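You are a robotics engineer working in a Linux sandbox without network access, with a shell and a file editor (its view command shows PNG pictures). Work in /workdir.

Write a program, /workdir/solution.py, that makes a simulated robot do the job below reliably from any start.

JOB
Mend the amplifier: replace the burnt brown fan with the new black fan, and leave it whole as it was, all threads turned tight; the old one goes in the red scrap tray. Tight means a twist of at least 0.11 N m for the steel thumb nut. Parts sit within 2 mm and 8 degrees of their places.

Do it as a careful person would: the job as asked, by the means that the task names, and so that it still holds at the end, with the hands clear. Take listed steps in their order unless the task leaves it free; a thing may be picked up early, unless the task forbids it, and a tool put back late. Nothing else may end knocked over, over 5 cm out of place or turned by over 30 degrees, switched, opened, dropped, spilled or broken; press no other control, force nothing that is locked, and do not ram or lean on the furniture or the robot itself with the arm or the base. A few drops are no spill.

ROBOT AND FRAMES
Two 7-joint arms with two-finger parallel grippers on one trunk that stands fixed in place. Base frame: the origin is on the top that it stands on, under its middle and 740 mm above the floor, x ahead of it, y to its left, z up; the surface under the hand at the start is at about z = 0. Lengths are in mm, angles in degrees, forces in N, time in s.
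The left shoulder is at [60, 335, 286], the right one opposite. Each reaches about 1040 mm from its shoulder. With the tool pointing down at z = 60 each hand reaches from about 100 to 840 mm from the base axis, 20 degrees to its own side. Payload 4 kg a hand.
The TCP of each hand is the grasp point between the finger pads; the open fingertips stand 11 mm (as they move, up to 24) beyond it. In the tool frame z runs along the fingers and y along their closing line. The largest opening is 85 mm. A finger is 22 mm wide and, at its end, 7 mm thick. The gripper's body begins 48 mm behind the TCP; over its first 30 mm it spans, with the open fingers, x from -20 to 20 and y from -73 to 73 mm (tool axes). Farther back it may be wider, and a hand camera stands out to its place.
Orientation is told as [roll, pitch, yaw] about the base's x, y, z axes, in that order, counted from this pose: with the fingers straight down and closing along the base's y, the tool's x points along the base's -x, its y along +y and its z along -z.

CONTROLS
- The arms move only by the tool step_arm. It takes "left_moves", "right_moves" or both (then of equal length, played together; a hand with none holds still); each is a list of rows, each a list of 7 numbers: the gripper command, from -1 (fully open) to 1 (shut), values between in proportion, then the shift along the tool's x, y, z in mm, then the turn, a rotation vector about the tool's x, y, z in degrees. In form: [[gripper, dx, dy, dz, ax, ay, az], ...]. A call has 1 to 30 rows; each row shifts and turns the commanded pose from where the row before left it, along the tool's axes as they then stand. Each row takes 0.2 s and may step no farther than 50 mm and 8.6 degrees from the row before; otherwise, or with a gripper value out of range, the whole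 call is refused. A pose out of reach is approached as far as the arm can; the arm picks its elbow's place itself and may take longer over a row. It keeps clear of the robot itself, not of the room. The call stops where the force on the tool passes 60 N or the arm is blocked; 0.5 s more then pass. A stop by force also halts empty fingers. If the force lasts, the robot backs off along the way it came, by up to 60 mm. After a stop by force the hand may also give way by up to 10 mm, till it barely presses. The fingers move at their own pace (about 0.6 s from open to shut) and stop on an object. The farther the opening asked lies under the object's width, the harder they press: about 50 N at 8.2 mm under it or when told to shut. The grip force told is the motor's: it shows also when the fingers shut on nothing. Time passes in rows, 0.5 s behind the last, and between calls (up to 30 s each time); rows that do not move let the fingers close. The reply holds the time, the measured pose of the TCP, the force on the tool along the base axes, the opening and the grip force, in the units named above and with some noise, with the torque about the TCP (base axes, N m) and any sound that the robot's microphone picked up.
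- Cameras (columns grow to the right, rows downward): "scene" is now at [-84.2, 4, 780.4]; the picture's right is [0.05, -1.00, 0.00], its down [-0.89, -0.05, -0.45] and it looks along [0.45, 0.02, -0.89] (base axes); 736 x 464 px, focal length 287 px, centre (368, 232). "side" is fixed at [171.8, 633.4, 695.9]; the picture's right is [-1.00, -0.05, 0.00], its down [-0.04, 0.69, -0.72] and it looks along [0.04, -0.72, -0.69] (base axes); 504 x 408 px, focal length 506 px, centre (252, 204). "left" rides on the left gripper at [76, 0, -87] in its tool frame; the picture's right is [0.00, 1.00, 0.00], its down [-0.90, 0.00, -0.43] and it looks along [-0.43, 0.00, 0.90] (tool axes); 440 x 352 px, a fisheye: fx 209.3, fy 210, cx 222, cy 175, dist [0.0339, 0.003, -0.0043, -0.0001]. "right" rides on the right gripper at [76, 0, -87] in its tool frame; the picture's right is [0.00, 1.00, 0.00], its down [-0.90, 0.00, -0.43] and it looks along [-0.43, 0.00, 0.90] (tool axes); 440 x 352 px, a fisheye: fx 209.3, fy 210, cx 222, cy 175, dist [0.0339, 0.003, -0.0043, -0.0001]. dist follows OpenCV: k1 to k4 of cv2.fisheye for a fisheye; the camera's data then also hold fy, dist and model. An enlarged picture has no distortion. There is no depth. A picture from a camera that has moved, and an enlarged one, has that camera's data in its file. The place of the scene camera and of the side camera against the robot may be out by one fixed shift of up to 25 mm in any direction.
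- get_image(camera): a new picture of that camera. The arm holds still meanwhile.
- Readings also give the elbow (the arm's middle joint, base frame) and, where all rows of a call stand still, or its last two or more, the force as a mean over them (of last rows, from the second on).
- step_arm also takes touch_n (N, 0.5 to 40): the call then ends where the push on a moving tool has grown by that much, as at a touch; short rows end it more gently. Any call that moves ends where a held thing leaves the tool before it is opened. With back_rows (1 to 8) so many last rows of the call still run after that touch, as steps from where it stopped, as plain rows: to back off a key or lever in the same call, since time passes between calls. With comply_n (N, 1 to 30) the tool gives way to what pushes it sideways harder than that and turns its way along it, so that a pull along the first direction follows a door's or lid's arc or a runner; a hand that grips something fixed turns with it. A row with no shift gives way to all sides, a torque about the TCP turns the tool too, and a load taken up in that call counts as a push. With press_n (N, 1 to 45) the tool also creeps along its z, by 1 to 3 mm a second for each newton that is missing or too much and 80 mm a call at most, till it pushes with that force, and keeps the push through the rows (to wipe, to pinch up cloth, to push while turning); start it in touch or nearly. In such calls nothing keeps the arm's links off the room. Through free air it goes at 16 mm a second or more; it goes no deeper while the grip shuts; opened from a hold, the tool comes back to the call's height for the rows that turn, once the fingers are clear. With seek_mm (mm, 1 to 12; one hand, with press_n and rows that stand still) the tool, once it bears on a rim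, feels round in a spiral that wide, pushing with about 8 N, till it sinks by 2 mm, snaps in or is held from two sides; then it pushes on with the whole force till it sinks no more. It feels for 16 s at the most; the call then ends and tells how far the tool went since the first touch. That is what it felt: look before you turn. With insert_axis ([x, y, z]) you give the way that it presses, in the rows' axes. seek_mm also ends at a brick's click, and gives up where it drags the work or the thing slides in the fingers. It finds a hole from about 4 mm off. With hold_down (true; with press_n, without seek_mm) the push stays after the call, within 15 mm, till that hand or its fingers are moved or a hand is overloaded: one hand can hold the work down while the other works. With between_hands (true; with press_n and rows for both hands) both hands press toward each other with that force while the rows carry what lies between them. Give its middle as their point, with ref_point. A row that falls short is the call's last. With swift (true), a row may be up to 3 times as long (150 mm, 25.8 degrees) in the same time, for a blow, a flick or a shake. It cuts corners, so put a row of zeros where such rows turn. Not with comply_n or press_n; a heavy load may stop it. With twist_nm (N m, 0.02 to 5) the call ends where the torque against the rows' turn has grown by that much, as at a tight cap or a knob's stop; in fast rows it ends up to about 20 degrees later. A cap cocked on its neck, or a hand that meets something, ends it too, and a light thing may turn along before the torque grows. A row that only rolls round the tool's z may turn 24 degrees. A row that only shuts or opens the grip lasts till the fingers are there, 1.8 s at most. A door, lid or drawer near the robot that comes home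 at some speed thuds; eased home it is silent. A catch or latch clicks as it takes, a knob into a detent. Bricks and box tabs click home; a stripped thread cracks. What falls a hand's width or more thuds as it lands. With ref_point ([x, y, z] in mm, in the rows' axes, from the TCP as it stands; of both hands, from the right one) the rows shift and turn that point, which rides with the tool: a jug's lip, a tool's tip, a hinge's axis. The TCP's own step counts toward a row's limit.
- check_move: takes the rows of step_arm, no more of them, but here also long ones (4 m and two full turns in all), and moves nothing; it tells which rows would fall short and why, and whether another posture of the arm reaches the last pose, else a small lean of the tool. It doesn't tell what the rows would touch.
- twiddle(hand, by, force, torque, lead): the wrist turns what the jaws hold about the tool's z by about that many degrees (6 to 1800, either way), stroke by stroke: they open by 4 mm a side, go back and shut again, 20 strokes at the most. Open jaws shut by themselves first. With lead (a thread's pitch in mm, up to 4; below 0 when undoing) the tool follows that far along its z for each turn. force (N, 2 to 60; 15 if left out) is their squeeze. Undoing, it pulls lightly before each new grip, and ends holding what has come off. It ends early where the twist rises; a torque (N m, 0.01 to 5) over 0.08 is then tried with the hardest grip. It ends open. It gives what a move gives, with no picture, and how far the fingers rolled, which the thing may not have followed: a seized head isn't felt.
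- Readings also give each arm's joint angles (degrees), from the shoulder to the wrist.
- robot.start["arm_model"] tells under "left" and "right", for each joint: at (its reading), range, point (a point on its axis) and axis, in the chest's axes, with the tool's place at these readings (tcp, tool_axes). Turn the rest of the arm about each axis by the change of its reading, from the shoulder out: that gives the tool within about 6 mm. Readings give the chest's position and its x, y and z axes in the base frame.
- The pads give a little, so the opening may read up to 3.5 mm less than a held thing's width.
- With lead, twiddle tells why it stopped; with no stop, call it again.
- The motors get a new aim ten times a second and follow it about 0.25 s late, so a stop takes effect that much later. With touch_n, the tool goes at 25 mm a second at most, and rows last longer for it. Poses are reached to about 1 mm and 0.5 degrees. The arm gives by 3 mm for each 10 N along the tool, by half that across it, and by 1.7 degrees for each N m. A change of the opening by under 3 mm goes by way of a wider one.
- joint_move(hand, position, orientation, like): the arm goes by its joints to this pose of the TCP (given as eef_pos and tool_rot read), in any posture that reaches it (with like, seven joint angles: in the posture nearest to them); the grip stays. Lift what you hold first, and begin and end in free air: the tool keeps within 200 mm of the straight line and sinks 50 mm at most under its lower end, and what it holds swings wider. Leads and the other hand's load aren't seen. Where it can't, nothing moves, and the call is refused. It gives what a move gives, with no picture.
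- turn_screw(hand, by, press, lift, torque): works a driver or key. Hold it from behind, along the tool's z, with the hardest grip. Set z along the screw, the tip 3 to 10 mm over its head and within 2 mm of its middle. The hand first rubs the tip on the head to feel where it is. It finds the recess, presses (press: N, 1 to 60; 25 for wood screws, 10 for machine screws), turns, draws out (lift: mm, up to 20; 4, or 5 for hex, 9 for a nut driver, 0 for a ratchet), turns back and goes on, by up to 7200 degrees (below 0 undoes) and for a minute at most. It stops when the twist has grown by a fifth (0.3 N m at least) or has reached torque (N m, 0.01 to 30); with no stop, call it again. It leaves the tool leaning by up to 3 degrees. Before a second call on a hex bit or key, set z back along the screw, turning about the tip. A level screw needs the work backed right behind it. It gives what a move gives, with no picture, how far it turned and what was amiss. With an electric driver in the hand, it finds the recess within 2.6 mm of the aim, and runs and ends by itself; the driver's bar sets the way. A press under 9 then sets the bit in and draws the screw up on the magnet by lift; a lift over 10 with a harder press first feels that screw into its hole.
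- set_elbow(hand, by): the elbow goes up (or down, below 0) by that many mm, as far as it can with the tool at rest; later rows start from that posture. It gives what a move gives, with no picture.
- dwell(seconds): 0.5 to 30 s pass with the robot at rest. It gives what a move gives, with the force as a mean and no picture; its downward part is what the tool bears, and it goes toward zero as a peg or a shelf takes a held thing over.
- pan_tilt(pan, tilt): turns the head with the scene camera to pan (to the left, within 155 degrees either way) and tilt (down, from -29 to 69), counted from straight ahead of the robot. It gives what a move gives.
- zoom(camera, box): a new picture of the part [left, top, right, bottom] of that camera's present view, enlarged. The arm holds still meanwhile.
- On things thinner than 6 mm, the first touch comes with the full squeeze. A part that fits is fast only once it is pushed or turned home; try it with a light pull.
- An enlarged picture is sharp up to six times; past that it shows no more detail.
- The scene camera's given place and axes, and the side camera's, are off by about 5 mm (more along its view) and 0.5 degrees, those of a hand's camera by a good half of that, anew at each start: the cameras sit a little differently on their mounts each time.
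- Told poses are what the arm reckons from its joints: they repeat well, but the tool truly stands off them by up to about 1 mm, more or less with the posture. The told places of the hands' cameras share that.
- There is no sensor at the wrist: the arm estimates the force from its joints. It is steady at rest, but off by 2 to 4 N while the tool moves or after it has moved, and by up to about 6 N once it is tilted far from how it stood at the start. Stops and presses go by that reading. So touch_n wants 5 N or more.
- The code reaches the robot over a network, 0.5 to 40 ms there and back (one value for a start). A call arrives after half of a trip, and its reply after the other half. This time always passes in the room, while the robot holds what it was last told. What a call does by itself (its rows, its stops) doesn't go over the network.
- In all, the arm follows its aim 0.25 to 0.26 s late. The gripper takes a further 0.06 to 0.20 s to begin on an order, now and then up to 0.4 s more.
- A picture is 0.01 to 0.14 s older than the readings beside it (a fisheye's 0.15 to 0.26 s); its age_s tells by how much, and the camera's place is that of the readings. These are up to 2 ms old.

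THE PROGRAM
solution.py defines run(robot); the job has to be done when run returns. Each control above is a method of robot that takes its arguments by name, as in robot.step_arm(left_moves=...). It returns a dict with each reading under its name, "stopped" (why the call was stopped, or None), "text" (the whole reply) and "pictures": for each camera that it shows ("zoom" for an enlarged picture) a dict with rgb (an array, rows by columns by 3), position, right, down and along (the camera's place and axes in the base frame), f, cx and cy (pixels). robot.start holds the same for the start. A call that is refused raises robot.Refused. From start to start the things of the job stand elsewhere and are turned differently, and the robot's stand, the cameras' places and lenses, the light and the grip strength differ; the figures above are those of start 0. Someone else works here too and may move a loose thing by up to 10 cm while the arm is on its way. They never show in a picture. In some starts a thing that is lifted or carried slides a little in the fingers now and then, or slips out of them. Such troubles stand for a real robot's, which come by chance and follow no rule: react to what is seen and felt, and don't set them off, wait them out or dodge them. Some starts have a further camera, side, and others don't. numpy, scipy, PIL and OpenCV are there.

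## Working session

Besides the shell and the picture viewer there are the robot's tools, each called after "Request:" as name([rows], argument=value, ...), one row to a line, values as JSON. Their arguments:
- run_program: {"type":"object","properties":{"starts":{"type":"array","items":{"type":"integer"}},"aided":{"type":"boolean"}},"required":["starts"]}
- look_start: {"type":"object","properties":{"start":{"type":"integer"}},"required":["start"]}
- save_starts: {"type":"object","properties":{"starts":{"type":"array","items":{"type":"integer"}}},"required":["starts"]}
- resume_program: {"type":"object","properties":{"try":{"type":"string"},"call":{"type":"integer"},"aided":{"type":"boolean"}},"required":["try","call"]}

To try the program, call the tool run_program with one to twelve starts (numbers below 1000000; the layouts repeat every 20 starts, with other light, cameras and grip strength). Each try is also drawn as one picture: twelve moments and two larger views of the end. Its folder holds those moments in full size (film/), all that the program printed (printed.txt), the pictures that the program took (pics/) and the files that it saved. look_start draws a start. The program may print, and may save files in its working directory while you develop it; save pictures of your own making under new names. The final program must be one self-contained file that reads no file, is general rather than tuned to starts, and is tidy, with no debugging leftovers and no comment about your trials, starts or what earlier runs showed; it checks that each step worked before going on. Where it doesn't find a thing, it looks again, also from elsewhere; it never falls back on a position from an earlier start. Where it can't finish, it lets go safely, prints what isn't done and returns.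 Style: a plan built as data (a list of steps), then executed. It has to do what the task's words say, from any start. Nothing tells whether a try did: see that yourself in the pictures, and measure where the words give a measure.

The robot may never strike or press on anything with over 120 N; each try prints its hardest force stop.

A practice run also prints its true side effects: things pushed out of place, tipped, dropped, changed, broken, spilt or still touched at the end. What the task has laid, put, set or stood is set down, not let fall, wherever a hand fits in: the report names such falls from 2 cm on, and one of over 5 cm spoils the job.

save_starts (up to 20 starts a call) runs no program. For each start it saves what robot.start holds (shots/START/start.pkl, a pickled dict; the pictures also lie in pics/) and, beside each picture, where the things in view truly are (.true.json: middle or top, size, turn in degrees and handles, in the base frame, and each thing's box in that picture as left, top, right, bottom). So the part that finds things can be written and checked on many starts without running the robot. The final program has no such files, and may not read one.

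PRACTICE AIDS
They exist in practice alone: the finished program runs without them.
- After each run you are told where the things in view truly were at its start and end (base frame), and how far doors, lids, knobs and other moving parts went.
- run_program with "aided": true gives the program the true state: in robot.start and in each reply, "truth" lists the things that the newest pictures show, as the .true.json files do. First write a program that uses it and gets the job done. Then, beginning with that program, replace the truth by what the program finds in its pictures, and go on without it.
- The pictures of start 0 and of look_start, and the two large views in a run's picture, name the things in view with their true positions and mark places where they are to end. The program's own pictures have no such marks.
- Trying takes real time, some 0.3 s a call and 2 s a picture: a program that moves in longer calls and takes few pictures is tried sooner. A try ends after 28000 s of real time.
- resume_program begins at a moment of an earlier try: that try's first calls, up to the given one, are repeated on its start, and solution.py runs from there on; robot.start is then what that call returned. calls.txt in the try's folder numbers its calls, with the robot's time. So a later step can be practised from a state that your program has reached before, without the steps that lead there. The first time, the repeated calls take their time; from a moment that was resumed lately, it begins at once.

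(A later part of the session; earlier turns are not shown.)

```bash
cd /workdir && cat src/c_things.py src/d_hand.py
```

```text
# ---------------------------------------------------------------- the things of the job

@dataclass(eq=False)
class Shape:
    """How a kind of thing looks and is held. Its frame lies in the middle of its top face."""
    edges: list
    solids: list            # boxes (low corner, high corner) that it fills
    height: float
    radius: float           # of its outline, seen from above
    symmetry: float         # the turn that leaves it looking the same (0: round)
    agree: float            # the share of its edges that a picture has to confirm
    width: float = 0.0      # between the pads
    depth: float = 0.0      # of the fingertips under its top face
    room: float = 0.0       # the free ground that it and the fingers need around its middle
    slack: tuple = (8, 8, 8, 10, 10, 10)  # how freely a picture may shift (mm) and turn (degrees) it
    held_slack: tuple = (3, 3, 3, 4, 4, 4)  # the same in the fingers
    tolerance: float = 0.3  # how far an edge in a picture may lie from the model's
    leans: bool = False     # whether it may lie aslant
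    held: list = None       # the edges that show how it sits in the fingers, if they are others
    hints: tuple = ()       # further edges that help to find it, but don't always show

    def turns(self, around=0.0):
        return [turn([0, 0, around - self.symmetry / 2 + yaw]) for yaw in np.arange(0, self.symmetry or 1, 6)]


HOLES = [(20, -20), (-20, 20), (20, 20), (-20, -20)]
STUDS, STUD_HEIGHT = HOLES[:2], 35.0
PITCH, THREAD_TURN = 0.7, 2170.0  # mm a turn; degrees from the thread's start to the nut's seat
TWIST = 0.16                      # N m: safely over the 0.11 that counts as tight

SQUARE = rectangle(25, 25, 4)
BORES = joined([circle(2.4, 10, hole) for hole in HOLES])
FAN_EDGES = [Edges(circle(23.4, 60), 0, "light", 1), Edges(BORES, 0, "light", 1)]
RINGS = [(3.9, 6.1), (9.35, 11.55), (14.85, 17.05), (19.85, 22.0), (23.35,)]

AMPLIFIER = Shape(
    [Edges(rectangle(34, 39, 4), 0, "blue", -1, 2.0),
     Edges(circle(23, 60, inward=True), 0, "blue", -1, None),
     Edges(joined([circle(3.5, 12, hole) for hole in HOLES[2:]]), 0, "blue", 1)],
    [((-38, -62, -38), (38, 62, -16)), ((-34, -39, -16), (34, 39, -0.5))]
    + [((x - 2, y - 2, 0), (x + 2, y + 2, STUD_HEIGHT)) for x, y in STUDS],
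    height=38, radius=52, symmetry=180, agree=0.7)
TRAY = Shape(
    [Edges(rectangle(50, 50, 10), 0, "red", -1, None)],
    [((-50, -50, -22), (50, 50, 0))],
    height=22, radius=65, symmetry=90, agree=0.5, leans=True)
NEW_FAN = Shape(
    FAN_EDGES + [Edges(circle(9.1, 48), 0, "light", -1), Edges(SQUARE, 0, "light", 0, 20)],
    [((-25, -25, -19.5), (25, 25, -0.5))],
    height=20, radius=34, symmetry=90, agree=0.6, width=50, depth=13, room=50, leans=True)
OLD_FAN = Shape(
    FAN_EDGES + [Edges(circle(9.0, 48), -0.5, "red", 1), Edges(SQUARE, 0, "light", 0, 20)],
    [((-25, -25, -19.5), (25, 25, -0.5))],
    height=20, radius=34, symmetry=90, agree=0.6, width=50, depth=12, room=50, leans=True)
GUARD = Shape(
    [Edges(circle(r, 12 + 4 * int(r / 3), inward=not outer, bars=2), 0, "light", -1)
     for ring in RINGS for outer, r in enumerate(ring)]
    + [Edges(BORES, 0, "light", 1), Edges(SQUARE, 0, "light", 0)],
    [((-25, -25, -7.5), (25, 25, -0.5))],
    height=8, radius=34, symmetry=90, agree=0.7, width=50, depth=6, room=48)
NUT = Shape(
    [Edges(circle(8.3, 40), -1, "light", 0)],
    [((-9, -9, -17.5), (9, 9, 0))],
    height=18, radius=12, symmetry=0, agree=0.7, width=17.5, depth=14.5, room=36,
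    slack=(4, 4, 0.3, 0.3, 0.3, 0.1), held_slack=(0.15, 0.15, 3, 3, 3, 0.1), tolerance=0.5,
    held=[Drum(8.5, -1, -11.5, "light")], hints=(Edges(circle(8.6, 40), -1, "yellow", 1),))


class Thing:
    """A thing and what is known of its pose: on its own, or relative to what carries it."""

    def __init__(self, name, shape, seat=None):
        self.name, self.shape = name, shape
        self.seat = seat  # its place in the whole amplifier
        self.carrier = self.relative = None
        self.not_at = []  # places where the fingers have looked for it in vain

    def __str__(self):
        return self.name

    @property
    def pose(self):
        return self.relative if self.carrier is None else self.carrier.pose @ self.relative

    @property
    def position(self):
        return self.pose[:3, 3]

    @property
    def boxes(self):
        return [] if self.relative is None else [(self.pose, *solid) for solid in self.shape.solids]

    def place(self, T, carrier=None):
        self.carrier, self.relative = carrier, T if carrier is None else inverse(carrier.pose) @ T

    def like_before(self, T):
        """Of the poses that look the same as T, the one turned least from the known pose."""
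        turned = yaw_of(inverse(self.pose) @ T)
        return T @ level((0, 0, 0), (wrap(turned, self.shape.symmetry) if self.shape.symmetry else 0) - turned)


# ---------------------------------------------------------------- a hand

class Trouble(Exception):
    """Something didn't go as it should; the step may be tried again."""


class OutOfReach(Trouble):
    """The arm can't get to a place; nothing has moved."""


FULLY_OPEN = 85.0
REACH = (250.0, 700.0)  # horizontal distance from the shoulder, with the fingers down
SPIN_LIMIT = 130.0      # of the wrist's roll from the middle of its range; farther, the elbow swings out
TOUCH = 6.0             # N


def fingertip(gap):
    """How far the fingertips stand beyond the TCP at this opening."""
    return float(np.interp(gap, [0, 10, 18, 26, 38, 50, 58, 72, 85], [24, 24.4, 24.3, 24, 22.8, 21, 19.2, 15.6, 11]))


def hand_outline(gap):
    """Points on the outside of the fingers, the gripper's body and its camera."""
    profile = [(11, 0, 0), (11, 7, 0), (11, 14, 7), (12, 17, 20), (13, 20, 32), (18, 38, 45)]
    fingers = [(x * wide, side * (gap / 2 + out), up - fingertip(gap))
               for wide, out, up in profile for x in (-1, 0, 1) for side in (-1, 1)]
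    body = [(x, y, 48) for x in (-20, 0, 20) for y in np.linspace(-73, 73, 13)]
    camera = [(x, y, 74) for x in (-100, -80, -60, -40) for y in (-18, 0, 18)]
    return np.array(fingers + body + camera)


class Hand:
    """One arm. Its frame lies at the TCP with z up the fingers, y along their closing line
    and the camera on the side of -x, so that it is level while the fingers point down."""

    def __init__(self, robot, side):
        self.robot, self.side, self.reading = robot, side, robot.start
        self.outward = 1 if side == "left" else -1
        self.shoulder = np.add(robot.start["chest position"], robot.start["arm_model"][side]["point"][1])
        self.opening = FULLY_OPEN
        self.load = None
        self.mount = None
        self.lens = View(robot.start["pictures"][side])
        self.lens_place = inverse(self.pose) @ self.lens.told

    @property
    def pose(self):
        angles = self.reading[self.side + "_tool_rot"]
        return pose(self.reading[self.side + "_eef_pos"], Rotation.from_euler("xyz", angles, degrees=True).as_matrix())

    @property
    def position(self):
        return self.pose[:3, 3]

    @property
    def gap(self):
        return self.reading[self.side + "_finger_gap"]

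    @property
    def boxes(self):
        """What of the hand can hide things from its camera."""
        half, tip = self.gap / 2, fingertip(self.gap)
        solids = [((-38, -75, 45), (38, 75, 200))]
        for wide, out, low, high in ((12, 15, -1, 40), (20, 42, 30, 75)):
            solids += [((-wide, half - 1, low - tip), (wide, half + out, high - tip)),
                       ((-wide, -half - out, low - tip), (wide, 1 - half, high - tip))]
        return [(self.pose, *solid) for solid in solids]

    # -- where the arm can go

    def reaches(self, point):
        other_shoulder = self.shoulder * (1, -1, 1)
        return REACH[0] <= apart(point, self.shoulder) <= REACH[1] and apart(point, other_shoulder) > 120

    def bearing(self, point):
        return np.degrees(np.arctan2(point[1] - self.shoulder[1], point[0] - self.shoulder[0]))

    def spin_at(self, T):
        """The wrist's roll at this pose: 0 with the camera on the side away from the shoulder."""
        return wrap(yaw_of(T) - self.bearing(T[:3, 3]) - 180)

    @property
    def spin(self):
        """The wrist's present roll; the last joint tells which way round it is wound."""
        joint = -self.outward * self.reading[self.side + "_joint angles"][6]
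        return joint + wrap(self.spin_at(self.pose) - joint)

    def at(self, point, spin):
        return level(point, self.bearing(point) + 180 + spin)

    def can_travel(self, target, height):
        """Asks the robot whether the arm would get to the target by way of that height."""
        up = raised(self.pose, max(0.0, height - self.position[2]))
        rolled = [up @ level((0, 0, 0), roll) for roll in np.linspace(0, self.spin_at(target) - self.spin, 4)]
        rows = self.rows_along([self.pose, *rolled, raised(target, max(0.0, height - target[2, 3])), target])
        return "fall short" not in self.robot.check_move(**{self.side + "_moves": rows})["text"]

    # -- moving

    def row(self, shift=(0, 0, 0), rotation=(0, 0, 0), opening=None):
        grip = 1 - 2 * (self.opening if opening is None else opening) / FULLY_OPEN
        return [float(v) for v in (grip, *POINTING_DOWN @ shift, *POINTING_DOWN @ rotation)]

    def roll_rows(self, angle, rise=0.0):
        count = int(np.ceil(abs(angle) / 19.5))
        return [self.row((0, 0, rise / count), (0, 0, angle / count))] * count if count else []

    def rows_along(self, way):
        steps = [inverse(a) @ b for a, b in zip(way, way[1:])]
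        return [self.row(step[:3, 3], rotvec(step[:3, :3])) for step in steps]

    def rows_to(self, target, pace):
        start = self.pose
        shift, lean = target[:3, 3] - start[:3, 3], lean_of(target) - lean_of(start)
        roll = wrap(yaw_of(target) - yaw_of(start))
        count = int(max(np.linalg.norm(shift) / pace, (abs(roll) + np.linalg.norm(lean)) / 8.4)) + 1
        return self.rows_along([pose(start[:3, 3] + s * shift,
                                     turn(lean_of(start) + s * lean) @ turn([0, 0, yaw_of(start) + s * roll]))
                                for s in np.linspace(0, 1, count + 1)])

    def send(self, rows, **options):
        """Plays the rows; tells whether a stop cut them short."""
        for first in range(0, len(rows), 30):
            self.reading = self.robot.step_arm(**{self.side + "_moves": rows[first:first + 30]}, **options)
            self.check_load()
            if self.reading["stopped"]:
                return True
        return False

    def check_load(self):
        if self.load and self.gap < min(self.load.shape.width, self.load.shape.height) - 4:
            thing, self.load = self.load, None
            thing.place(thing.pose)
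            raise Trouble(f"the {thing} slipped out of the fingers")

    def move(self, target, pace=40.0):
        """A straight move through free air."""
        if self.send(self.rows_to(target, pace) + [self.row()]):
            raise Trouble(f"the {self.side} hand was stopped on its way")
        miss = inverse(self.pose) @ target
        if np.linalg.norm(miss[:3, 3]) > 8 or np.linalg.norm(rotvec(miss[:3, :3])) > 6:
            raise Trouble(f"the {self.side} hand didn't get where it should")

    def settle(self, target):
        """Takes out what a move has left of the way."""
        for _ in range(2):
            miss = inverse(self.pose) @ target
            if np.hypot(*apply(miss, -20 * UP)[:2]) < 0.5 and np.linalg.norm(rotvec(miss[:3, :3])) < 0.5:
                break
            self.move(target)

    def feel(self, target, pace=2.0, force=TOUCH):
        """A slow straight move; tells whether it ended at a touch."""
        return self.send(self.rows_to(target, pace), touch_n=force)

    def touch_down(self, target, clear, pace):
        """From `clear` mm right over the target down by feel; tells the height of the touch."""
        self.settle(raised(target, clear))
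        if not self.feel(raised(target, -4), pace):
            raise Trouble(f"the {self.load} found nothing to stand on")
        return self.position[2]

    def roll_to(self, spin):
        self.send([self.row()] + self.roll_rows(spin - self.spin))

    def lift_elbow(self):
        self.reading = self.robot.set_elbow(hand=self.side, by=300)

    def rise(self, height, pace=30.0):
        if self.position[2] < height - 3:
            self.move(raised(self.pose, height - self.position[2]), pace)

    def travel(self, target, height):
        """Up to that height, across, and down to the target: the last of the way down by feel."""
        self.rise(height)
        across = raised(target, max(0.0, height - target[2, 3]))
        if abs(self.spin_at(across) - self.spin) > 50:
            self.roll_to(self.spin_at(across))
        self.move(across, 30.0 if self.load else 45.0)
        drop = across[2, 3] - target[2, 3]
        if drop > 50:
            self.move(raised(target, 35), 20.0)
        if drop > 1 and self.feel(target, 5.0, TOUCH + 4):
            raise Trouble(f"the {self.side} hand met something on its way down")

    def swing_to(self, point, spin):
        """A move by the joints that ends with the elbow up and forward, far from the joints' ends."""
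        T = self.at(point, spin)
        like = [-self.outward * self.bearing(point), 20, 0, 90, 0, 70, -self.outward * spin]
        self.reading = self.robot.joint_move(hand=self.side, position=[float(v) for v in point],
                                             orientation=[0.0, 0.0, float(yaw_of(T))], like=[float(v) for v in like])
        if self.reading["stopped"]:
            raise Trouble(f"the {self.side} arm was stopped on its way")

    # -- gripping

    def open(self, opening):
        if self.load:
            self.load.place(self.load.pose)
        self.opening, self.load = min(opening, FULLY_OPEN), None
        self.send([self.row()])

    def shut(self, width):
        """Closes the fingers; tells whether they hold something of that width."""
        self.opening = 0.0
        self.send([self.row()] * 2)
        return abs(self.gap - width) < 3

    # -- looking

    def view(self, picture):
        """The picture, with its camera placed by the hand's own reading."""
        picture = {**picture, "position": apply(self.pose, self.lens_place[:3, 3])}
        return View(picture, np.eye(4) if self.mount is None else self.mount, self.boxes)

    def wide_view(self):
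        return self.view(self.robot.get_image(camera=self.side)["pictures"][self.side])

    def close_view(self, point, radius):
        self.lens.camera = self.pose @ self.lens_place
        self.lens.eye = self.lens.camera[:3, 3]
        half = np.clip(radius / self.lens.pixel_size(point), 36, 150)
        middle = np.clip(self.lens.project(point), half, self.lens.size - half)
        box = [int(v) for v in (*(middle - half), *(middle + half))]
        return self.view(self.robot.zoom(camera=self.side, box=box)["pictures"]["zoom"])
```

```bash
cd /workdir && sed -n 1,420p src/e_job.py
```

```text
# ---------------------------------------------------------------- the job

PRESS = 2.5  # mm: the hand bears down this much while it turns a nut, so that the amplifier stays put
STROKE = 2 * SPIN_LIMIT


class Job:
    def __init__(self, robot):
        self.robot = robot
        self.hands = [Hand(robot, "right"), Hand(robot, "left")]
        self.hand = None
        fan_seat = level((0, 0, OLD_FAN.height))
        guard_seat = raised(fan_seat, GUARD.height)
        self.amplifier = Thing("amplifier", AMPLIFIER)
        self.tray = Thing("scrap tray", TRAY)
        self.old_fan = Thing("old fan", OLD_FAN, fan_seat)
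        self.new_fan = Thing("new fan", NEW_FAN, fan_seat)
        self.guard = Thing("guard", GUARD, guard_seat)
        self.nuts = [Thing(f"{which} nut", NUT, guard_seat @ level((*stud, NUT.height)))
                     for which, stud in zip(("first", "second"), STUDS)]
        self.things = {thing.name: thing for thing in
                       (self.amplifier, self.tray, self.old_fan, self.new_fan, self.guard, *self.nuts)}
        for part in (self.old_fan, self.guard, *self.nuts):
            part.carrier, part.relative = self.amplifier, part.seat
        self.ground = 5.0  # the height of what the amplifier stands on; a guess until it is felt
        self.ground_felt = False

    @property
    def cruise(self):
        """The TCP's height at which hand and load clear the whole amplifier."""
        return self.ground + (123 if self.ground_felt else 145)

    def on_amplifier(self, thing):
        return thing is self.amplifier or thing.carrier is self.amplifier

    def obstacles(self, *but):
        return [box for thing in self.things.values() if thing not in but for box in thing.boxes]

    def cover(self, thing):
        """The boxes, in the thing's frame, of the parts that are mounted together with it."""
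        seats = {part: np.eye(4) if part is self.amplifier else part.relative
                 for part in self.things.values() if self.on_amplifier(part)}
        return [(inverse(seats[thing]) @ seat, *solid) for part, seat in seats.items()
                if thing in seats and part is not thing for solid in part.shape.solids]

    def candidates(self, view, thing, middle, radius, count=1, leeway=None):
        """Where the picture suggests the thing around `middle`, up to `leeway` higher or lower; the best first."""
        if leeway is None:
            leeway = 21 if np.allclose(view.camera, view.told) else 0 if thing.shape is NUT else 7
        turns = thing.shape.turns(0.0 if thing.relative is None else yaw_of(thing.pose))
        model = [*thing.shape.edges, *thing.shape.hints]
        found = [pair for lift in range(-leeway, leeway + 1, 7)
                 for pair in search(view, model, turns, middle + lift * UP, radius, count, self.cover(thing))]
        best = []
        for merit, T in sorted(found, key=lambda pair: -pair[0]):
            if all(apart(T[:3, 3], other[:3, 3]) > 8 for _, other in best):
                best.append((merit, T))
        return best[:count]

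    def clearance(self, T, gap, *but):
        points = apply(T, hand_outline(gap))
        return min(box_distance(points, box).min() for box in self.obstacles(*but))

    # -- choosing and preparing a hand

    def use_hand(self, *points):
        """Brings in a hand that reaches all these points, the one at work if it does."""
        if self.hand and (self.hand.load or all(self.hand.reaches(point) for point in points)):
            return self.hand
        able = [hand for hand in self.hands if all(hand.reaches(point) for point in points)]
        if not able:
            raise OutOfReach("no hand reaches the place")
        for other in self.hands:
            if other is not able[0]:
                self.park(other)
        hand = able[0]
        hand.swing_to([*self.amplifier.position[:2], self.cruise + 70], SPIN_LIMIT)
        self.hand = hand
        return hand

    def park(self, hand):
        hand.rise(self.cruise + 100)
        hand.swing_to([380, 450 * hand.outward, self.cruise + 190], -90 * hand.outward)
        if hand is self.hand:
            self.hand = None

    def ready_hand(self, *points):
        hand = self.use_hand(*points)
        if hand.mount is None:
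            self.calibrate(hand)
        return hand

    def calibrate(self, hand):
        """Finds where the camera truly sits: there, its views from all round agree."""
        self.locate(self.amplifier, hand)
        stack = [thing for thing in self.things.values() if self.on_amplifier(thing) and thing.shape is not NUT]
        mark = max(stack, key=lambda thing: thing.position[2])
        middle, low, sightings = mark.position, self.amplifier.position[2] + 85, []
        for spin, rise in ((130, 0), (45, 35), (-45, 0), (-130, 35)):
            hand.travel(hand.at([*middle[:2], low + rise], spin), low)
            T, view = self.sight(hand, mark, 10)
            if T is None:
                raise Trouble(f"the {mark} wasn't seen from all sides")
            sightings.append((view.told, inverse(view.camera) @ T))
        above = mark.position[2] - self.amplifier.position[2] + AMPLIFIER.height
        if not self.ground_felt:
            self.ground = self.feel_height(hand, solve_mount(sightings, None)[1], 16) - above
            self.ground_felt = True
        hand.mount, T = solve_mount(sightings, self.ground + above)
        self.amplifier.place(level([*T[:2, 3], self.ground + AMPLIFIER.height], yaw_of(self.amplifier.pose)))

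    def feel_height(self, hand, T, leeway):
        """Touches the top face at T with shut fingers, held clear of the nuts, and tells its height."""
        hand.open(0)
        yaw = yaw_of(self.amplifier.pose)
        target = self.handiest(hand, [level(T[:3, 3] + fingertip(0) * UP, yaw + way) for way in (-45, 135)])
        hand.travel(raised(target, leeway), self.cruise)
        touched = hand.feel(raised(target, -leeway), 1.5)
        height = hand.position[2] - fingertip(0)
        hand.rise(self.cruise)
        if not touched:
            raise Trouble("the fingers felt nothing where they should")
        return height

    def handiest(self, hand, poses, gap=None, *but):
        """Of these poses of the hand, one in reach with room around it and little roll from the present one."""
        def cost(T):
            spin = hand.spin_at(T)
            room = 15 if gap is None else self.clearance(T, gap, *but)
            return (abs(spin - hand.spin) + 0.5 * abs(spin) + 1000 * (abs(spin) > SPIN_LIMIT)
                    + 30 * max(0, 15 - room))
        return self.first_in_reach(hand, sorted(poses, key=cost))

    def first_in_reach(self, hand, poses):
        for T in poses:
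            if hand.can_travel(T, self.cruise):
                return T
        raise OutOfReach(f"the {hand.side} hand can't get there")

    # -- finding things

    def hover(self, hand, point, spin=None):
        """Puts the hand's camera over the point, with the fingers and their load beside it."""
        if not hand.load and hand.opening < 60:
            hand.rise(self.cruise)
            hand.opening = FULLY_OPEN
        aside = 50 if hand.load and hand.load.shape is not NUT else 30
        spins = (np.clip(hand.spin, -SPIN_LIMIT, SPIN_LIMIT) if spin is None else spin, 0, -110, 110)
        backs = [apply(hand.at([*point[:2], self.cruise], spin), (aside, 0, 0)) for spin in spins]
        hand.travel(self.first_in_reach(hand, map(hand.at, backs, spins)), self.cruise)

    def sight(self, hand, thing, radius, place=None):
        """One close look for the thing within `radius` of the place, or of where it is thought to be."""
        shape, place = thing.shape, thing.position if place is None else place
        view = hand.close_view(place, shape.radius + radius)
        if hand.load:
            view.hidden_by += hand.load.boxes
        guesses = [T for _, T in self.candidates(view, thing, place, radius, 2)]
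        if shape.leans:
            guesses += [pose(T[:3, 3], turn((*lean, 0)) @ T[:3, :3]) for T in guesses[:1] for lean in circle(9, 6)[0]]
        fits = [fit(view, shape.edges, T, shape.slack, self.cover(thing), shape.tolerance) for T in guesses]
        T, score = max(fits, key=lambda pair: pair[1], default=(None, 0))
        self.note(thing, view, T, score)
        return (thing.like_before(T) if score >= shape.agree else None), view

    def note(self, *_):
        pass

    def locate(self, thing, hand=None, spin=None):
        """Looks at the thing from close by, searching for it if it isn't where it was."""
        for place in self.places_to_look(thing, hand):
            with suppress(OutOfReach):
                seeker = hand or self.ready_hand(place)
                for _ in range(2):
                    self.hover(seeker, place, spin)
                    T, _ = self.sight(seeker, thing, 22, place)
                    if T is None:
                        break
                    if apart(T[:3, 3], place) < 12:
                        return thing.place(T)
                    place = T[:3, 3]
        raise Trouble(f"the {thing} wasn't found")

    def places_to_look(self, thing, hand):
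        """Where the thing was, then where wide pictures from there and from all around suggest it."""
        last = thing.position
        if last[2] < self.ground + 60 and not thing.not_at:
            yield last
        for offset in [(0, 0), *circle(150, 6)[0]]:
            point = np.array([*(last[:2] + offset), self.ground + thing.shape.height])
            with suppress(OutOfReach):
                seeker = hand or self.hand
                self.hover(seeker, point)
                found = self.candidates(seeker.wide_view(), thing, point, 150, 12)
                yield from [T[:3, 3] for merit, T in found if merit > 0.2 and self.could_be(thing, T[:3, 3])][:3]

    def could_be(self, thing, point):
        """Whether the thing could lie there, where no other thing is and no search was in vain."""
        others = [other for other in self.things.values() if other is not thing and other is not self.tray
                  and not (self.on_amplifier(thing) and self.on_amplifier(other))]
        return (all(box_distance(point - UP, box) > 2 for other in others for box in other.boxes)
                and all(apart(point, place) > 5 for place in thing.not_at))

    def survey(self):
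        """Finds the amplifier, the new fan and the tray roughly with the head camera, then the amplifier exactly."""
        wanted = (self.amplifier, self.new_fan, self.tray)
        for pan in (None, 0, 25, -25):
            if pan is not None:
                for hand in self.hands:
                    self.park(hand)
                self.robot.pan_tilt(pan=pan, tilt=60)
            view = View(self.robot.get_image(camera="scene")["pictures"]["scene"])
            for thing in wanted:
                for merit, T in self.candidates(view, thing, (380, 0, self.ground + thing.shape.height), 450, 1, 0):
                    if merit > 0.5:
                        thing.place(T)
            if all(thing.relative is not None for thing in wanted):
                break
        else:
            raise Trouble("not seen: " + ", ".join(str(thing) for thing in wanted if thing.relative is None))
        rough = self.amplifier.position
        hand = self.use_hand(rough)
        for _, T in self.candidates(hand.wide_view(), self.amplifier, rough, 140):
            self.amplifier.place(T)
        self.ready_hand(rough)
        shift = self.amplifier.position - rough
        for thing in (self.new_fan, self.tray) * bool(np.linalg.norm(shift) < 45):
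            thing.place(level(shift) @ thing.pose)

    def locate_amplifier(self, hand, spin=None):
        self.locate(self.amplifier, hand, spin)
        T, felt = self.amplifier.pose, self.ground + AMPLIFIER.height
        self.amplifier.place(level([*T[:2, 3], felt if abs(T[2, 3] - felt) < 4 else T[2, 3]], yaw_of(T)))

    def free_spot(self, hand, thing):
        """The nearest place beside the amplifier where the ground is bare and flat."""
        middle = np.array([*self.amplifier.position[:2], self.ground])
        others = [other for other in self.things.values()
                  if other is not thing and other.relative is not None and other.carrier is None]
        for spin in (None, 0, -120, 120):
            if spin is not None:
                self.hover(hand, middle, spin)
            view = hand.wide_view()
            view.hidden_by += self.obstacles()
            points, bare = bare_ground(view, middle)
            spots = points[bare > thing.shape.room]
            for spot in spots[np.argsort(np.linalg.norm(spots - middle, axis=1))]:
                goal = level(spot + UP * thing.shape.height, yaw_of(thing.pose))
                crowded = any(apart(spot, other.position) < other.shape.room + thing.shape.radius + 5 for other in others)
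                if (not crowded and apart(spot, middle) > 120 and hand.reaches(spot)
                        and self.clearance(goal @ inverse(thing.relative), thing.shape.width + 14, thing) > 10):
                    return goal
        raise Trouble(f"there is no free place for the {thing}")

    # -- picking up and setting down

    def grasp_pose(self, thing, yaw=0.0):
        shape = thing.shape
        return thing.pose @ level((0, 0, fingertip(shape.width) - shape.depth), yaw)

    def straddle(self, hand, thing, target, opening):
        """Brings the open fingers down on both sides of the thing, after a last look at it."""
        hand.opening = opening
        over = level((0, 0, thing.shape.depth + 4))
        hand.travel(target @ over, self.cruise)
        mark = self.amplifier if self.on_amplifier(thing) else thing
        T, _ = self.sight(hand, mark, 8)
        if T is None or apart(T[:3, 3], mark.position) > 2.5:
            raise Trouble(f"the {mark} is no longer where it was")
        hand.settle(target @ over)
        if hand.feel(target, 3.0, TOUCH + 2):
            raise Trouble(f"the fingers met something on their way down to the {thing}")

    def centre(self, hand, nut, target, opening):
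        """Feels the ground beside a loose nut and pinches it, so that a grip crosswise has it on the hand's axis.

        Tells whether there was room to turn the hand for that grip.
        """
        hand.opening = opening
        hand.travel(raised(target, NUT.height + 4), self.cruise)
        touched = hand.feel(raised(target, -16), 3.0)
        ground = hand.position[2] - fingertip(hand.gap)
        if not touched or ground > self.ground + 9:
            nut.not_at.append(nut.position)
            raise Trouble(f"the fingers didn't feel the ground beside the {nut}")
        nut.place(level([*hand.position[:2], ground + NUT.height], yaw_of(hand.pose)))
        hand.move(self.grasp_pose(nut), 3.0)
        roll = -90 if hand.spin > 0 else 90
        if min(self.clearance(self.grasp_pose(nut, share * roll), opening, nut) for share in (0.5, 1)) < 1:
            return False
        self.pinch(hand, nut)
        hand.open(opening)
        nut.place(level([*hand.position[:2], nut.position[2]], yaw_of(hand.pose)))
        hand.move(self.grasp_pose(nut, roll))
        hand.settle(self.grasp_pose(nut, roll))
        return True

    def pinch(self, hand, thing):
        if not hand.shut(thing.shape.width):
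            if thing.shape is NUT:
                thing.not_at.append(thing.position)
            raise Trouble(f"the fingers closed to {hand.gap:.0f} mm on what should be the {thing}")

    def take(self, hand, thing):
        """Grips the thing; the pads square it and draw it to their middle."""
        self.pinch(hand, thing)
        held = inverse(hand.pose) @ thing.pose
        square = yaw_of(held) - wrap(yaw_of(held), 90)
        thing.carrier, hand.load = hand, thing
        thing.relative = pose(held[:3, 3] * (1, 0, 1), turn(lean_of(held) * (0, 1, 0)) @ turn((0, 0, square)))
        thing.not_at.clear()

    def choose_grasp(self, hand, thing):
        """A pose and an opening for the hand; it leans with the thing as far as the arm can."""
        shape = thing.shape
        for upright in (0, 0.5, 1):
            grip = thing.pose @ level((0, 0, -shape.depth))
            grip[:3, :3] = turn(-upright * lean_of(grip)) @ grip[:3, :3]
            poses = [grip @ level((0, 0, fingertip(shape.width)), yaw) for yaw in np.arange(0, 360, shape.symmetry or 30)]
            for opening, room in ((shape.width + 14, 2), (shape.width + 7, -1)):
                with suppress(OutOfReach):
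                    free = [T for T in poses if self.clearance(T, opening, thing) > room]
                    return self.handiest(hand, free, opening, thing), opening
        raise Trouble(f"the fingers can't get at the {thing}")

    def pick_up(self, thing, *goals):
        """Takes a thing that lies loose, with a hand that also reaches the goals."""
        if self.hand and self.hand.load is thing:
            return self.hand
        self.locate(thing)
        hand = self.ready_hand(thing.position, *goals)
        grasp = self.choose_grasp(hand, thing)
        crowded = False
        if thing.shape is NUT:
            crowded = not self.centre(hand, thing, *grasp)
        else:
            self.straddle(hand, thing, *grasp)
        self.take(hand, thing)
        hand.move(hand.pose @ level((0, 0, 12)), 6.0)
        hand.rise(self.cruise)
        if crowded:
            self.put_aside(hand)
            return self.pick_up(thing, *goals)
        return hand

    def check_hold(self, hand):
        """Looks how the load sits in the fingers; tells whether that was made out."""
        thing, shape = hand.load, hand.load.shape
        before = thing.pose
        view = hand.close_view(thing.position, shape.radius + 10)
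        guesses = [before @ pose((0, 0, -down), turn(hand.pose[:3, 1] @ before[:3, :3] * tip))
                   for tip in (0, -10, 10, -20, 20) for down in (0, 3, 6, -3, 9)]
        best, most = None, 0.0
        for guess in guesses:
            T, score = fit(view, shape.held or shape.edges, guess, shape.held_slack, (), shape.tolerance)
            if score > most + 0.03:
                best, most = T, score
            if most > 0.85:
                break
        self.note(thing, view, best, most)
        if most > 0.65:
            thing.place(thing.like_before(best), hand)
        return most > 0.65

    def insist_on_hold(self, hand, tip):
        """Sets the load down, to be taken anew, if it hangs too low or tipped by over `tip` in the fingers."""
        thing = hand.load
        seen = self.check_hold(hand)
        depth = fingertip(hand.gap) + thing.relative[2, 3]
        if not seen or depth < 0.45 * thing.shape.depth or tilt_of(thing.relative) > tip:
            self.put_aside(hand)
            raise Trouble(f"the {thing} had shifted in the fingers")

    def set_down(self, hand, goal, leeway=8.0):
        """Lowers the load until it stands, and lets go."""
        thing = hand.load
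        target = goal @ inverse(thing.relative)
        hand.travel(raised(target, leeway), self.cruise)
        if not hand.feel(raised(target, -leeway - 8)):
            raise Trouble(f"the {thing} found no ground")
        hand.open(thing.shape.width + 9)
        hand.move(raised(hand.pose, thing.shape.depth + 4), 6.0)
        hand.rise(self.cruise)

    def put_aside(self, hand):
        self.check_hold(hand)
        self.set_down(hand, self.free_spot(hand, hand.load))

    # -- taking the amplifier apart

    def lift_off(self, thing, *goals):
        """Draws the guard or a fan straight up off the studs."""
        hand = self.ready_hand(self.amplifier.position, *goals)
        self.locate_amplifier(hand)
        target = self.handiest(hand, [self.grasp_pose(thing, yaw) for yaw in (0, 90, 180, 270)])
        self.straddle(hand, thing, target, thing.shape.width + 12)
        seat = thing.relative
        self.take(hand, thing)
        hand.move(raised(hand.pose, STUD_HEIGHT + thing.shape.height - seat[2, 3] + 5), 5.0)
        if not self.amplifier_stayed(hand):
            hand.feel(target)
            hand.open(thing.shape.width + 12)
            thing.carrier, thing.relative = self.amplifier, seat
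            raise Trouble(f"the amplifier came up with the {thing}")
        hand.rise(self.cruise)
        return hand

    def amplifier_stayed(self, hand):
        T, _ = self.sight(hand, self.amplifier, 8)
        return T is not None and abs(T[2, 3] - self.ground - AMPLIFIER.height) < 3 and tilt_of(T) < 4

    def thread_left(self, nut):
        """How many degrees the nut is from its seat."""
        return (nut.relative[2, 3] - nut.seat[2, 3]) * 360 / PITCH

    def reach_for_nut(self, nut, spin):
        hand = self.ready_hand(self.amplifier.position)
        self.locate_amplifier(hand, spin)
```

```bash
cd /workdir && sed -n 420,900p src/e_job.py; cat src/f_plan.py tail.py
```

```text
        self.locate_amplifier(hand, spin)
        self.straddle(hand, nut, hand.at(self.grasp_pose(nut)[:3, 3], spin), NUT.width + 14)
        return hand

    def stroke(self, hand, nut, angle):
        """Grips the nut on its stud, turns it and follows its thread."""
        start = hand.at(self.grasp_pose(nut)[:3, 3], np.sign(angle) * -SPIN_LIMIT)
        hand.opening = NUT.width + 9
        if abs(hand.spin_at(start) - hand.spin) > 5:
            hand.roll_to(hand.spin_at(start))
        rows = hand.rows_to(start, 2.0)
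        hand.opening = 0.0
        rows += [hand.row(), hand.row((0, 0, -PRESS))] + hand.roll_rows(angle, PITCH * angle / 360)
        if hand.send(rows + [hand.row((0, 0, PRESS))]):
            raise Trouble(f"the hand was stopped while it turned the {nut}")
        if abs(hand.gap - NUT.width) > 3:
            nut.place(nut.pose)
            raise Trouble(f"the {nut} isn't on its stud")
        nut.relative = raised(nut.relative, PITCH * angle / 360)

    def unscrew(self, nut):
        hand = self.reach_for_nut(nut, -SPIN_LIMIT)
        for spare in (100, 600, 1100):
            self.stroke(hand, nut, STROKE)
            while self.thread_left(nut) < THREAD_TURN + spare:
                self.stroke(hand, nut, STROKE)
            held = hand.pose
            hand.move(raised(held, 8), 3.0)
            if self.amplifier_stayed(hand):
                nut.place(hand.pose @ level((0, 0, NUT.depth - fingertip(NUT.width))), hand)
                hand.load = nut
                hand.rise(self.cruise)
                return hand
            hand.move(held, 3.0)
        raise Trouble(f"the {nut} doesn't come off")

    def take_off(self, thing):
        """Takes a nut or the guard off the amplifier and lays it beside it."""
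        if thing.carrier is self.amplifier:
            (self.unscrew if thing.shape is NUT else self.lift_off)(thing)
        if self.hand.load is thing:
            self.put_aside(self.hand)
        self.locate(thing)

    def in_tray(self, thing):
        inside = apply(inverse(self.tray.pose), thing.position)
        return np.abs(inside[:2]).max() < 25 and inside[2] < 10

    def scrap(self, thing):
        """Lays the thing in the tray, unless it is seen to lie there."""
        if not self.hand.load:
            self.locate(self.tray)
        if thing.carrier is None:
            self.locate(thing)
            if self.in_tray(thing):
                return
        take = self.lift_off if thing.carrier is self.amplifier else self.pick_up
        hand = take(thing, self.tray.position)
        self.locate(self.tray, hand)
        self.check_hold(hand)
        floor = self.tray.pose @ level((0, 0, thing.shape.height - 18))
        goals = [floor @ level((0, 0, 0), yaw) @ inverse(thing.relative) for yaw in (0, 90, 180, 270)]
        self.set_down(hand, self.handiest(hand, goals) @ thing.relative, 12.0)
        self.locate(thing)
        if not self.in_tray(thing):
            raise Trouble(f"the {thing} doesn't lie in the tray")

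    # -- putting it together

    def fit_on(self, thing):
        """Threads the new fan or the guard down the studs."""
        if thing.carrier is not self.amplifier:
            hand = self.pick_up(thing, self.amplifier.position)
            seats = [thing.seat @ level((0, 0, 0), yaw) for yaw in (0, 90, 180, 270)]
            poses = [self.amplifier.pose @ seat @ inverse(thing.relative) for seat in seats]
            as_it_was = thing is self.guard and abs(hand.spin_at(poses[0])) < SPIN_LIMIT
            best = poses[0] if as_it_was else self.handiest(hand, poses)
            seat = next(seat for seat, T in zip(seats, poses) if T is best)
            self.locate_amplifier(hand, hand.spin_at(best))
            self.insist_on_hold(hand, 8)
            goal = self.amplifier.pose @ seat
            target, clear = goal @ inverse(thing.relative), STUD_HEIGHT + thing.shape.height - seat[2, 3] + 6
            hand.travel(raised(target, clear), self.cruise)
            if hand.touch_down(target, clear, 2.0) > target[2, 3] + 1.5:
                self.check_hold(hand)
            short = thing.position[2] - goal[2, 3]
            self.note(thing, "short", thing.position - goal[:3, 3])
            if short > 2.5:
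                raise Trouble(f"the {thing} stopped {short:.0f} mm over its seat")
            hand.open(thing.shape.width + 12)
            thing.carrier, thing.relative = self.amplifier, seat
            hand.rise(self.cruise)
        self.check_seated(self.hand, thing)

    def check_seated(self, hand, thing):
        self.locate_amplifier(hand)
        T, _ = self.sight(hand, thing, 6)
        if T is None or apart(T[:3, 3], thing.position) > 2 or abs(T[2, 3] - thing.position[2]) > 3:
            raise Trouble(f"the {thing} isn't seen in its place")

    def find_stud(self, hand, target):
        """Rests the nut's rim on the stud's tip, then feels for the place where it sinks lower than that."""
        beside = target @ level((0, 4, 0))
        hand.travel(raised(beside, 9), self.cruise)
        tip = hand.touch_down(beside, 9, 1.5)
        for offset in [(0, 0), *circle(1.0, 5)[0]]:
            hand.move(raised(hand.pose, 3))
            sunk = tip - hand.touch_down(target @ level((*offset, 0)), tip + 3 - target[2, 3], 1.0)
            self.note(hand.load, "sunk", np.r_[sunk, tip - target[2, 3], apply(inverse(target), hand.position)[:2]])
            if sunk > 1.2:
                return
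            if sunk < -1.2:
                break
        raise Trouble(f"the {hand.load} didn't find its stud")

    def start_thread(self, nut):
        """Sets the nut on its stud and gives it a first turn, about its foot."""
        hand = self.pick_up(nut, self.amplifier.position)
        self.locate_amplifier(hand, SPIN_LIMIT)
        self.insist_on_hold(hand, 4)
        start = raised(nut.seat, PITCH * THREAD_TURN / 360)
        mouth = apply(self.amplifier.pose @ start, -NUT.height * UP)
        foot = apply(nut.relative, -NUT.height * UP)
        self.find_stud(hand, hand.at(mouth, SPIN_LIMIT) @ level(-foot))
        angle, count = 250, 30
        hand.send([hand.row((0, 0, -(1 + PITCH * angle / 360) / count), (0, 0, -angle / count))] * count,
                  ref_point=[float(v) for v in POINTING_DOWN @ foot])
        hand.load = None
        nut.carrier, nut.relative = self.amplifier, raised(start, -PITCH * angle / 360)
        return hand

    def screw_on(self, nut):
        hand = self.reach_for_nut(nut, SPIN_LIMIT) if nut.carrier is self.amplifier else self.start_thread(nut)
        while self.thread_left(nut) > 200:
            self.stroke(hand, nut, -min(self.thread_left(nut) - 100, STROKE))
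        self.tighten(hand, nut)

    def tighten(self, hand, nut):
        hand.opening = NUT.width + 9
        for _ in range(3):
            hand.roll_to(60)
            hand.move(hand.at(self.grasp_pose(nut)[:3, 3], 60), 2.0)
            hand.reading = self.robot.twiddle(hand=hand.side, by=400, torque=TWIST, lead=PITCH)
            self.note(nut, "twiddle", np.r_[self.thread_left(nut), hand.spin, hand.reading[hand.side + "_joint angles"]])
            nut.relative = nut.seat
            if "rose to the torque" in (hand.reading["stopped"] or ""):
                break
        else:
            raise Trouble(f"the {nut} doesn't get tight")
        hand.open(NUT.width + 9)
        hand.rise(self.cruise)
        self.locate_amplifier(hand)
        proud = self.feel_height(hand, nut.pose, 5) - nut.position[2]
        self.note(nut, "proud", proud)
        if proud > 1.5:
            raise Trouble(f"the {nut} is tight {proud:.1f} mm over its seat")

    def inspect(self):
        """Looks that the guard still sits in its place and the old fan lies in the tray."""
        self.check_seated(self.ready_hand(self.amplifier.position), self.guard)
        self.scrap(self.old_fan)

    # -- getting clear

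    def back_off(self):
        """Takes the hand straight up, with the elbow raised; it lets go of anything but its load."""
        hand = self.hand
        if hand:
            if not hand.load:
                hand.open(max(hand.gap + 8, hand.opening))
            hand.lift_elbow()
            hand.rise(self.cruise, 8.0)

    def withdraw(self):
        self.back_off()
        if self.hand and self.hand.load:
            self.put_aside(self.hand)
        if self.hand:
            self.hand.rise(self.cruise + 120)


def solve_mount(sightings, height):
    """The camera's correction, and the mark's pose, that make all sightings of the mark agree.

    sightings: (the camera's told pose, the mark's pose in the camera); height: the mark's, if known.
    """
    def poses(q):
        mount = pose(q[:3], turn(q[3:]))
        return mount, [told @ mount @ seen for told, seen in sightings]

    def misses(q):
        marks = poses(q)[1]
        places = np.array([T[:3, 3] for T in marks])
        leans = np.array([lean_of(T) for T in marks])
        anchor = 0.0 if height is None else places[:, 2].mean() - height
        return np.r_[(places - places.mean(0)).ravel() / 0.15, (leans - leans.mean(0)).ravel() / 0.2,
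                     anchor / 0.1, q[:3] / 3.0, q[3:] / 0.4]

    mount, marks = poses(least_squares(misses, np.zeros(6)).x)
    if np.ptp([T[:3, 3] for T in marks], axis=0).max() > 2:
        raise Trouble("the views of the amplifier don't agree")
    yaw = yaw_of(marks[0]) + np.mean([wrap(yaw_of(T) - yaw_of(marks[0])) for T in marks])
    return mount, level(np.mean([T[:3, 3] for T in marks], axis=0), yaw)


def bare_ground(view, middle, cell=2.5):
    """Points of the ground around `middle`, and how far from each it stays plain and pale."""
    points, seen, rgb, slopes = view.plan(middle, 240, cell)
    inner = cv2.erode(seen.astype(np.uint8), np.ones((3, 3))) > 0
    light = rgb.mean(2)
    plain = inner & (light > 0.55 * np.median(light[inner])) & (np.ptp(rgb, axis=2) < 0.45 * light)
    for name in ("light", "yellow"):
        slope = np.abs(slopes[name])
        plain &= slope < max(0.06 if name == "light" else 0.018, 4 * np.median(slope[inner]))
    return points, cell * cv2.distanceTransform(np.pad(plain, 1).astype(np.uint8), cv2.DIST_L2, 5)[1:-1, 1:-1]


# ---------------------------------------------------------------- the plan

PLAN = [
    # (what it is called, the action, the thing that it works on)
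    ("find the things", Job.survey, None),
    ("undo the first nut", Job.take_off, "first nut"),
    ("undo the second nut", Job.take_off, "second nut"),
    ("lift off the guard", Job.take_off, "guard"),
    ("lay the old fan in the scrap tray", Job.scrap, "old fan"),
    ("fit the new fan", Job.fit_on, "new fan"),
    ("put the guard back", Job.fit_on, "guard"),
    ("screw the first nut tight", Job.screw_on, "first nut"),
    ("screw the second nut tight", Job.screw_on, "second nut"),
    ("look the work over", Job.inspect, None),
]


TRIES = 6


def attempt(job, action, *arguments):
    """Runs an action; tells what went wrong, if anything."""
    try:
        action(job, *arguments)
    except (Trouble, job.robot.Refused) as trouble:
        return str(trouble)
    return None


def run(robot):
    job = Job(robot)
    for number, (title, action, name) in enumerate(PLAN):
        for _ in range(TRIES):
            trouble = attempt(job, action, *([job.things[name]] if name else []))
            if trouble is None:
                break
            print(f"Trying to {title}: {trouble}.")
            attempt(job, Job.back_off)
        else:
            print("Not done: " + "; ".join(step[0] for step in PLAN[number:]) + ".")
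            break
    else:
        print("The amplifier is mended.")
    trouble = attempt(job, Job.withdraw)
    if trouble:
        print(f"Getting clear: {trouble}.")


# ======== development tail (never in the final program)
import pickle as _pk, time as _time
np.set_printoptions(precision=2, suppress=True, linewidth=220)
_LOG = []
_NAMES = {"amplifier": ("amplifier heat sink", 2), "scrap tray": ("red scrap tray", 11), "old fan": ("burnt brown fan", 10), "new fan": ("new black fan", 10),
          "guard": ("grey fan guard", 4), "first nut": ("steel thumb nut", 9), "second nut": ("steel thumb nut", 9)}
class _Proxy:
    def __init__(s, robot):
        s._r = robot; s.truth = []; s.time = 0; s.calls = 0; s.last = None; s.start = robot.start; s.Refused = robot.Refused
    def __getattr__(s, n):
        f = getattr(s._r, n)
        def call(**k):
            r = f(**k); s.calls += 1
            s.time = r.get('time', s.time)
            if r.get('pictures'):
                s.truth = r.get('truth') or []; s.last = list(r['pictures'].values())[0]
            extra = [l for l in r['text'].split('\n') if l and not l.startswith(('right_', 'chest', 'head', 'left_', 'time', 'right joints allow', 'left joints allow'))]
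            if extra and n not in ('zoom', 'get_image') and not (n == 'check_move' and 'every row' in r['text']) and not (k.get('touch_n') and 'force on the tool' in extra[0] and len(extra) == 1):
                print('  #%d %.0fs %s: %s' % (s.calls, s.time, n, ' | '.join(extra)[:260]))
            return r
        return call
def _note(job, thing, *a):
    R = job.robot; head = '  #%d %.0fs %s' % (R.calls, R.time, thing)
    if isinstance(a[0], str):
        print(head, a[0], np.round(a[1], 2))
        return
    view, T, score = a
    name, up = _NAMES[thing.name]
    c = [t for t in R.truth if t['name'] == name and 'centre' in t]
    t = min(c, key=lambda t: np.linalg.norm(np.array(t['centre']) - (thing.position if T is None else T[:3, 3]))) if c else None
    s = head + (' HELD' if isinstance(thing.carrier, Hand) else '') + ' score %.2f' % score
    if T is not None:
        s += ' at %s yaw %.1f tilt %.1f' % (T[:3, 3], yaw_of(T), tilt_of(T))
        if isinstance(thing.carrier, Hand):
            d = inverse(thing.carrier.pose) @ T; s += ' inhand %s %s' % (d[:3, 3], lean_of(d)[:2])
        if t: s += ' ERR %s yaw %.1f (true tilt %s)' % (apply(T, (0, 0, -up)) - t['centre'], wrap(yaw_of(T) - t['yaw'], 90), t['tilt'])
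    print(s)
    _LOG.append(dict(name=thing.name, pic=R.last, mount=inverse(view.told) @ view.camera, hidden=view.hidden_by, expected=thing.pose, T=T, score=score, truth=t, call=R.calls,
                     held=thing.carrier.pose if isinstance(thing.carrier, Hand) else None))
Job.note = _note
_settle = Hand.settle
def _s(h, target):
    c = h.robot.calls; m0 = inverse(h.pose) @ target; _settle(h, target); m = inverse(h.pose) @ target
    print('     settle %d: %s %s -> %s %s j %s' % (h.robot.calls - c, m0[:3, 3], rotvec(m0[:3, :3]), m[:3, 3], rotvec(m[:3, :3]), h.reading[h.side + '_joint angles']))
Hand.settle = _s
_run = run
def _wrap(title, action):
    def go(job, *a):
        print('== %s  #%d %.0fs' % (title, job.robot.calls, job.robot.time))
        return action(job, *a)
    return go
PLAN[:] = [(s[0], _wrap(s[0], s[1]), *s[2:]) for s in PLAN]
def run(robot):
    t0 = _time.process_time(); P = _Proxy(robot)
    try: _run(P)
    finally:
        _pk.dump(_LOG, open('log.pkl', 'wb')); print('cpu %.0f' % (_time.process_time() - t0)); print('. ' * 400)
```

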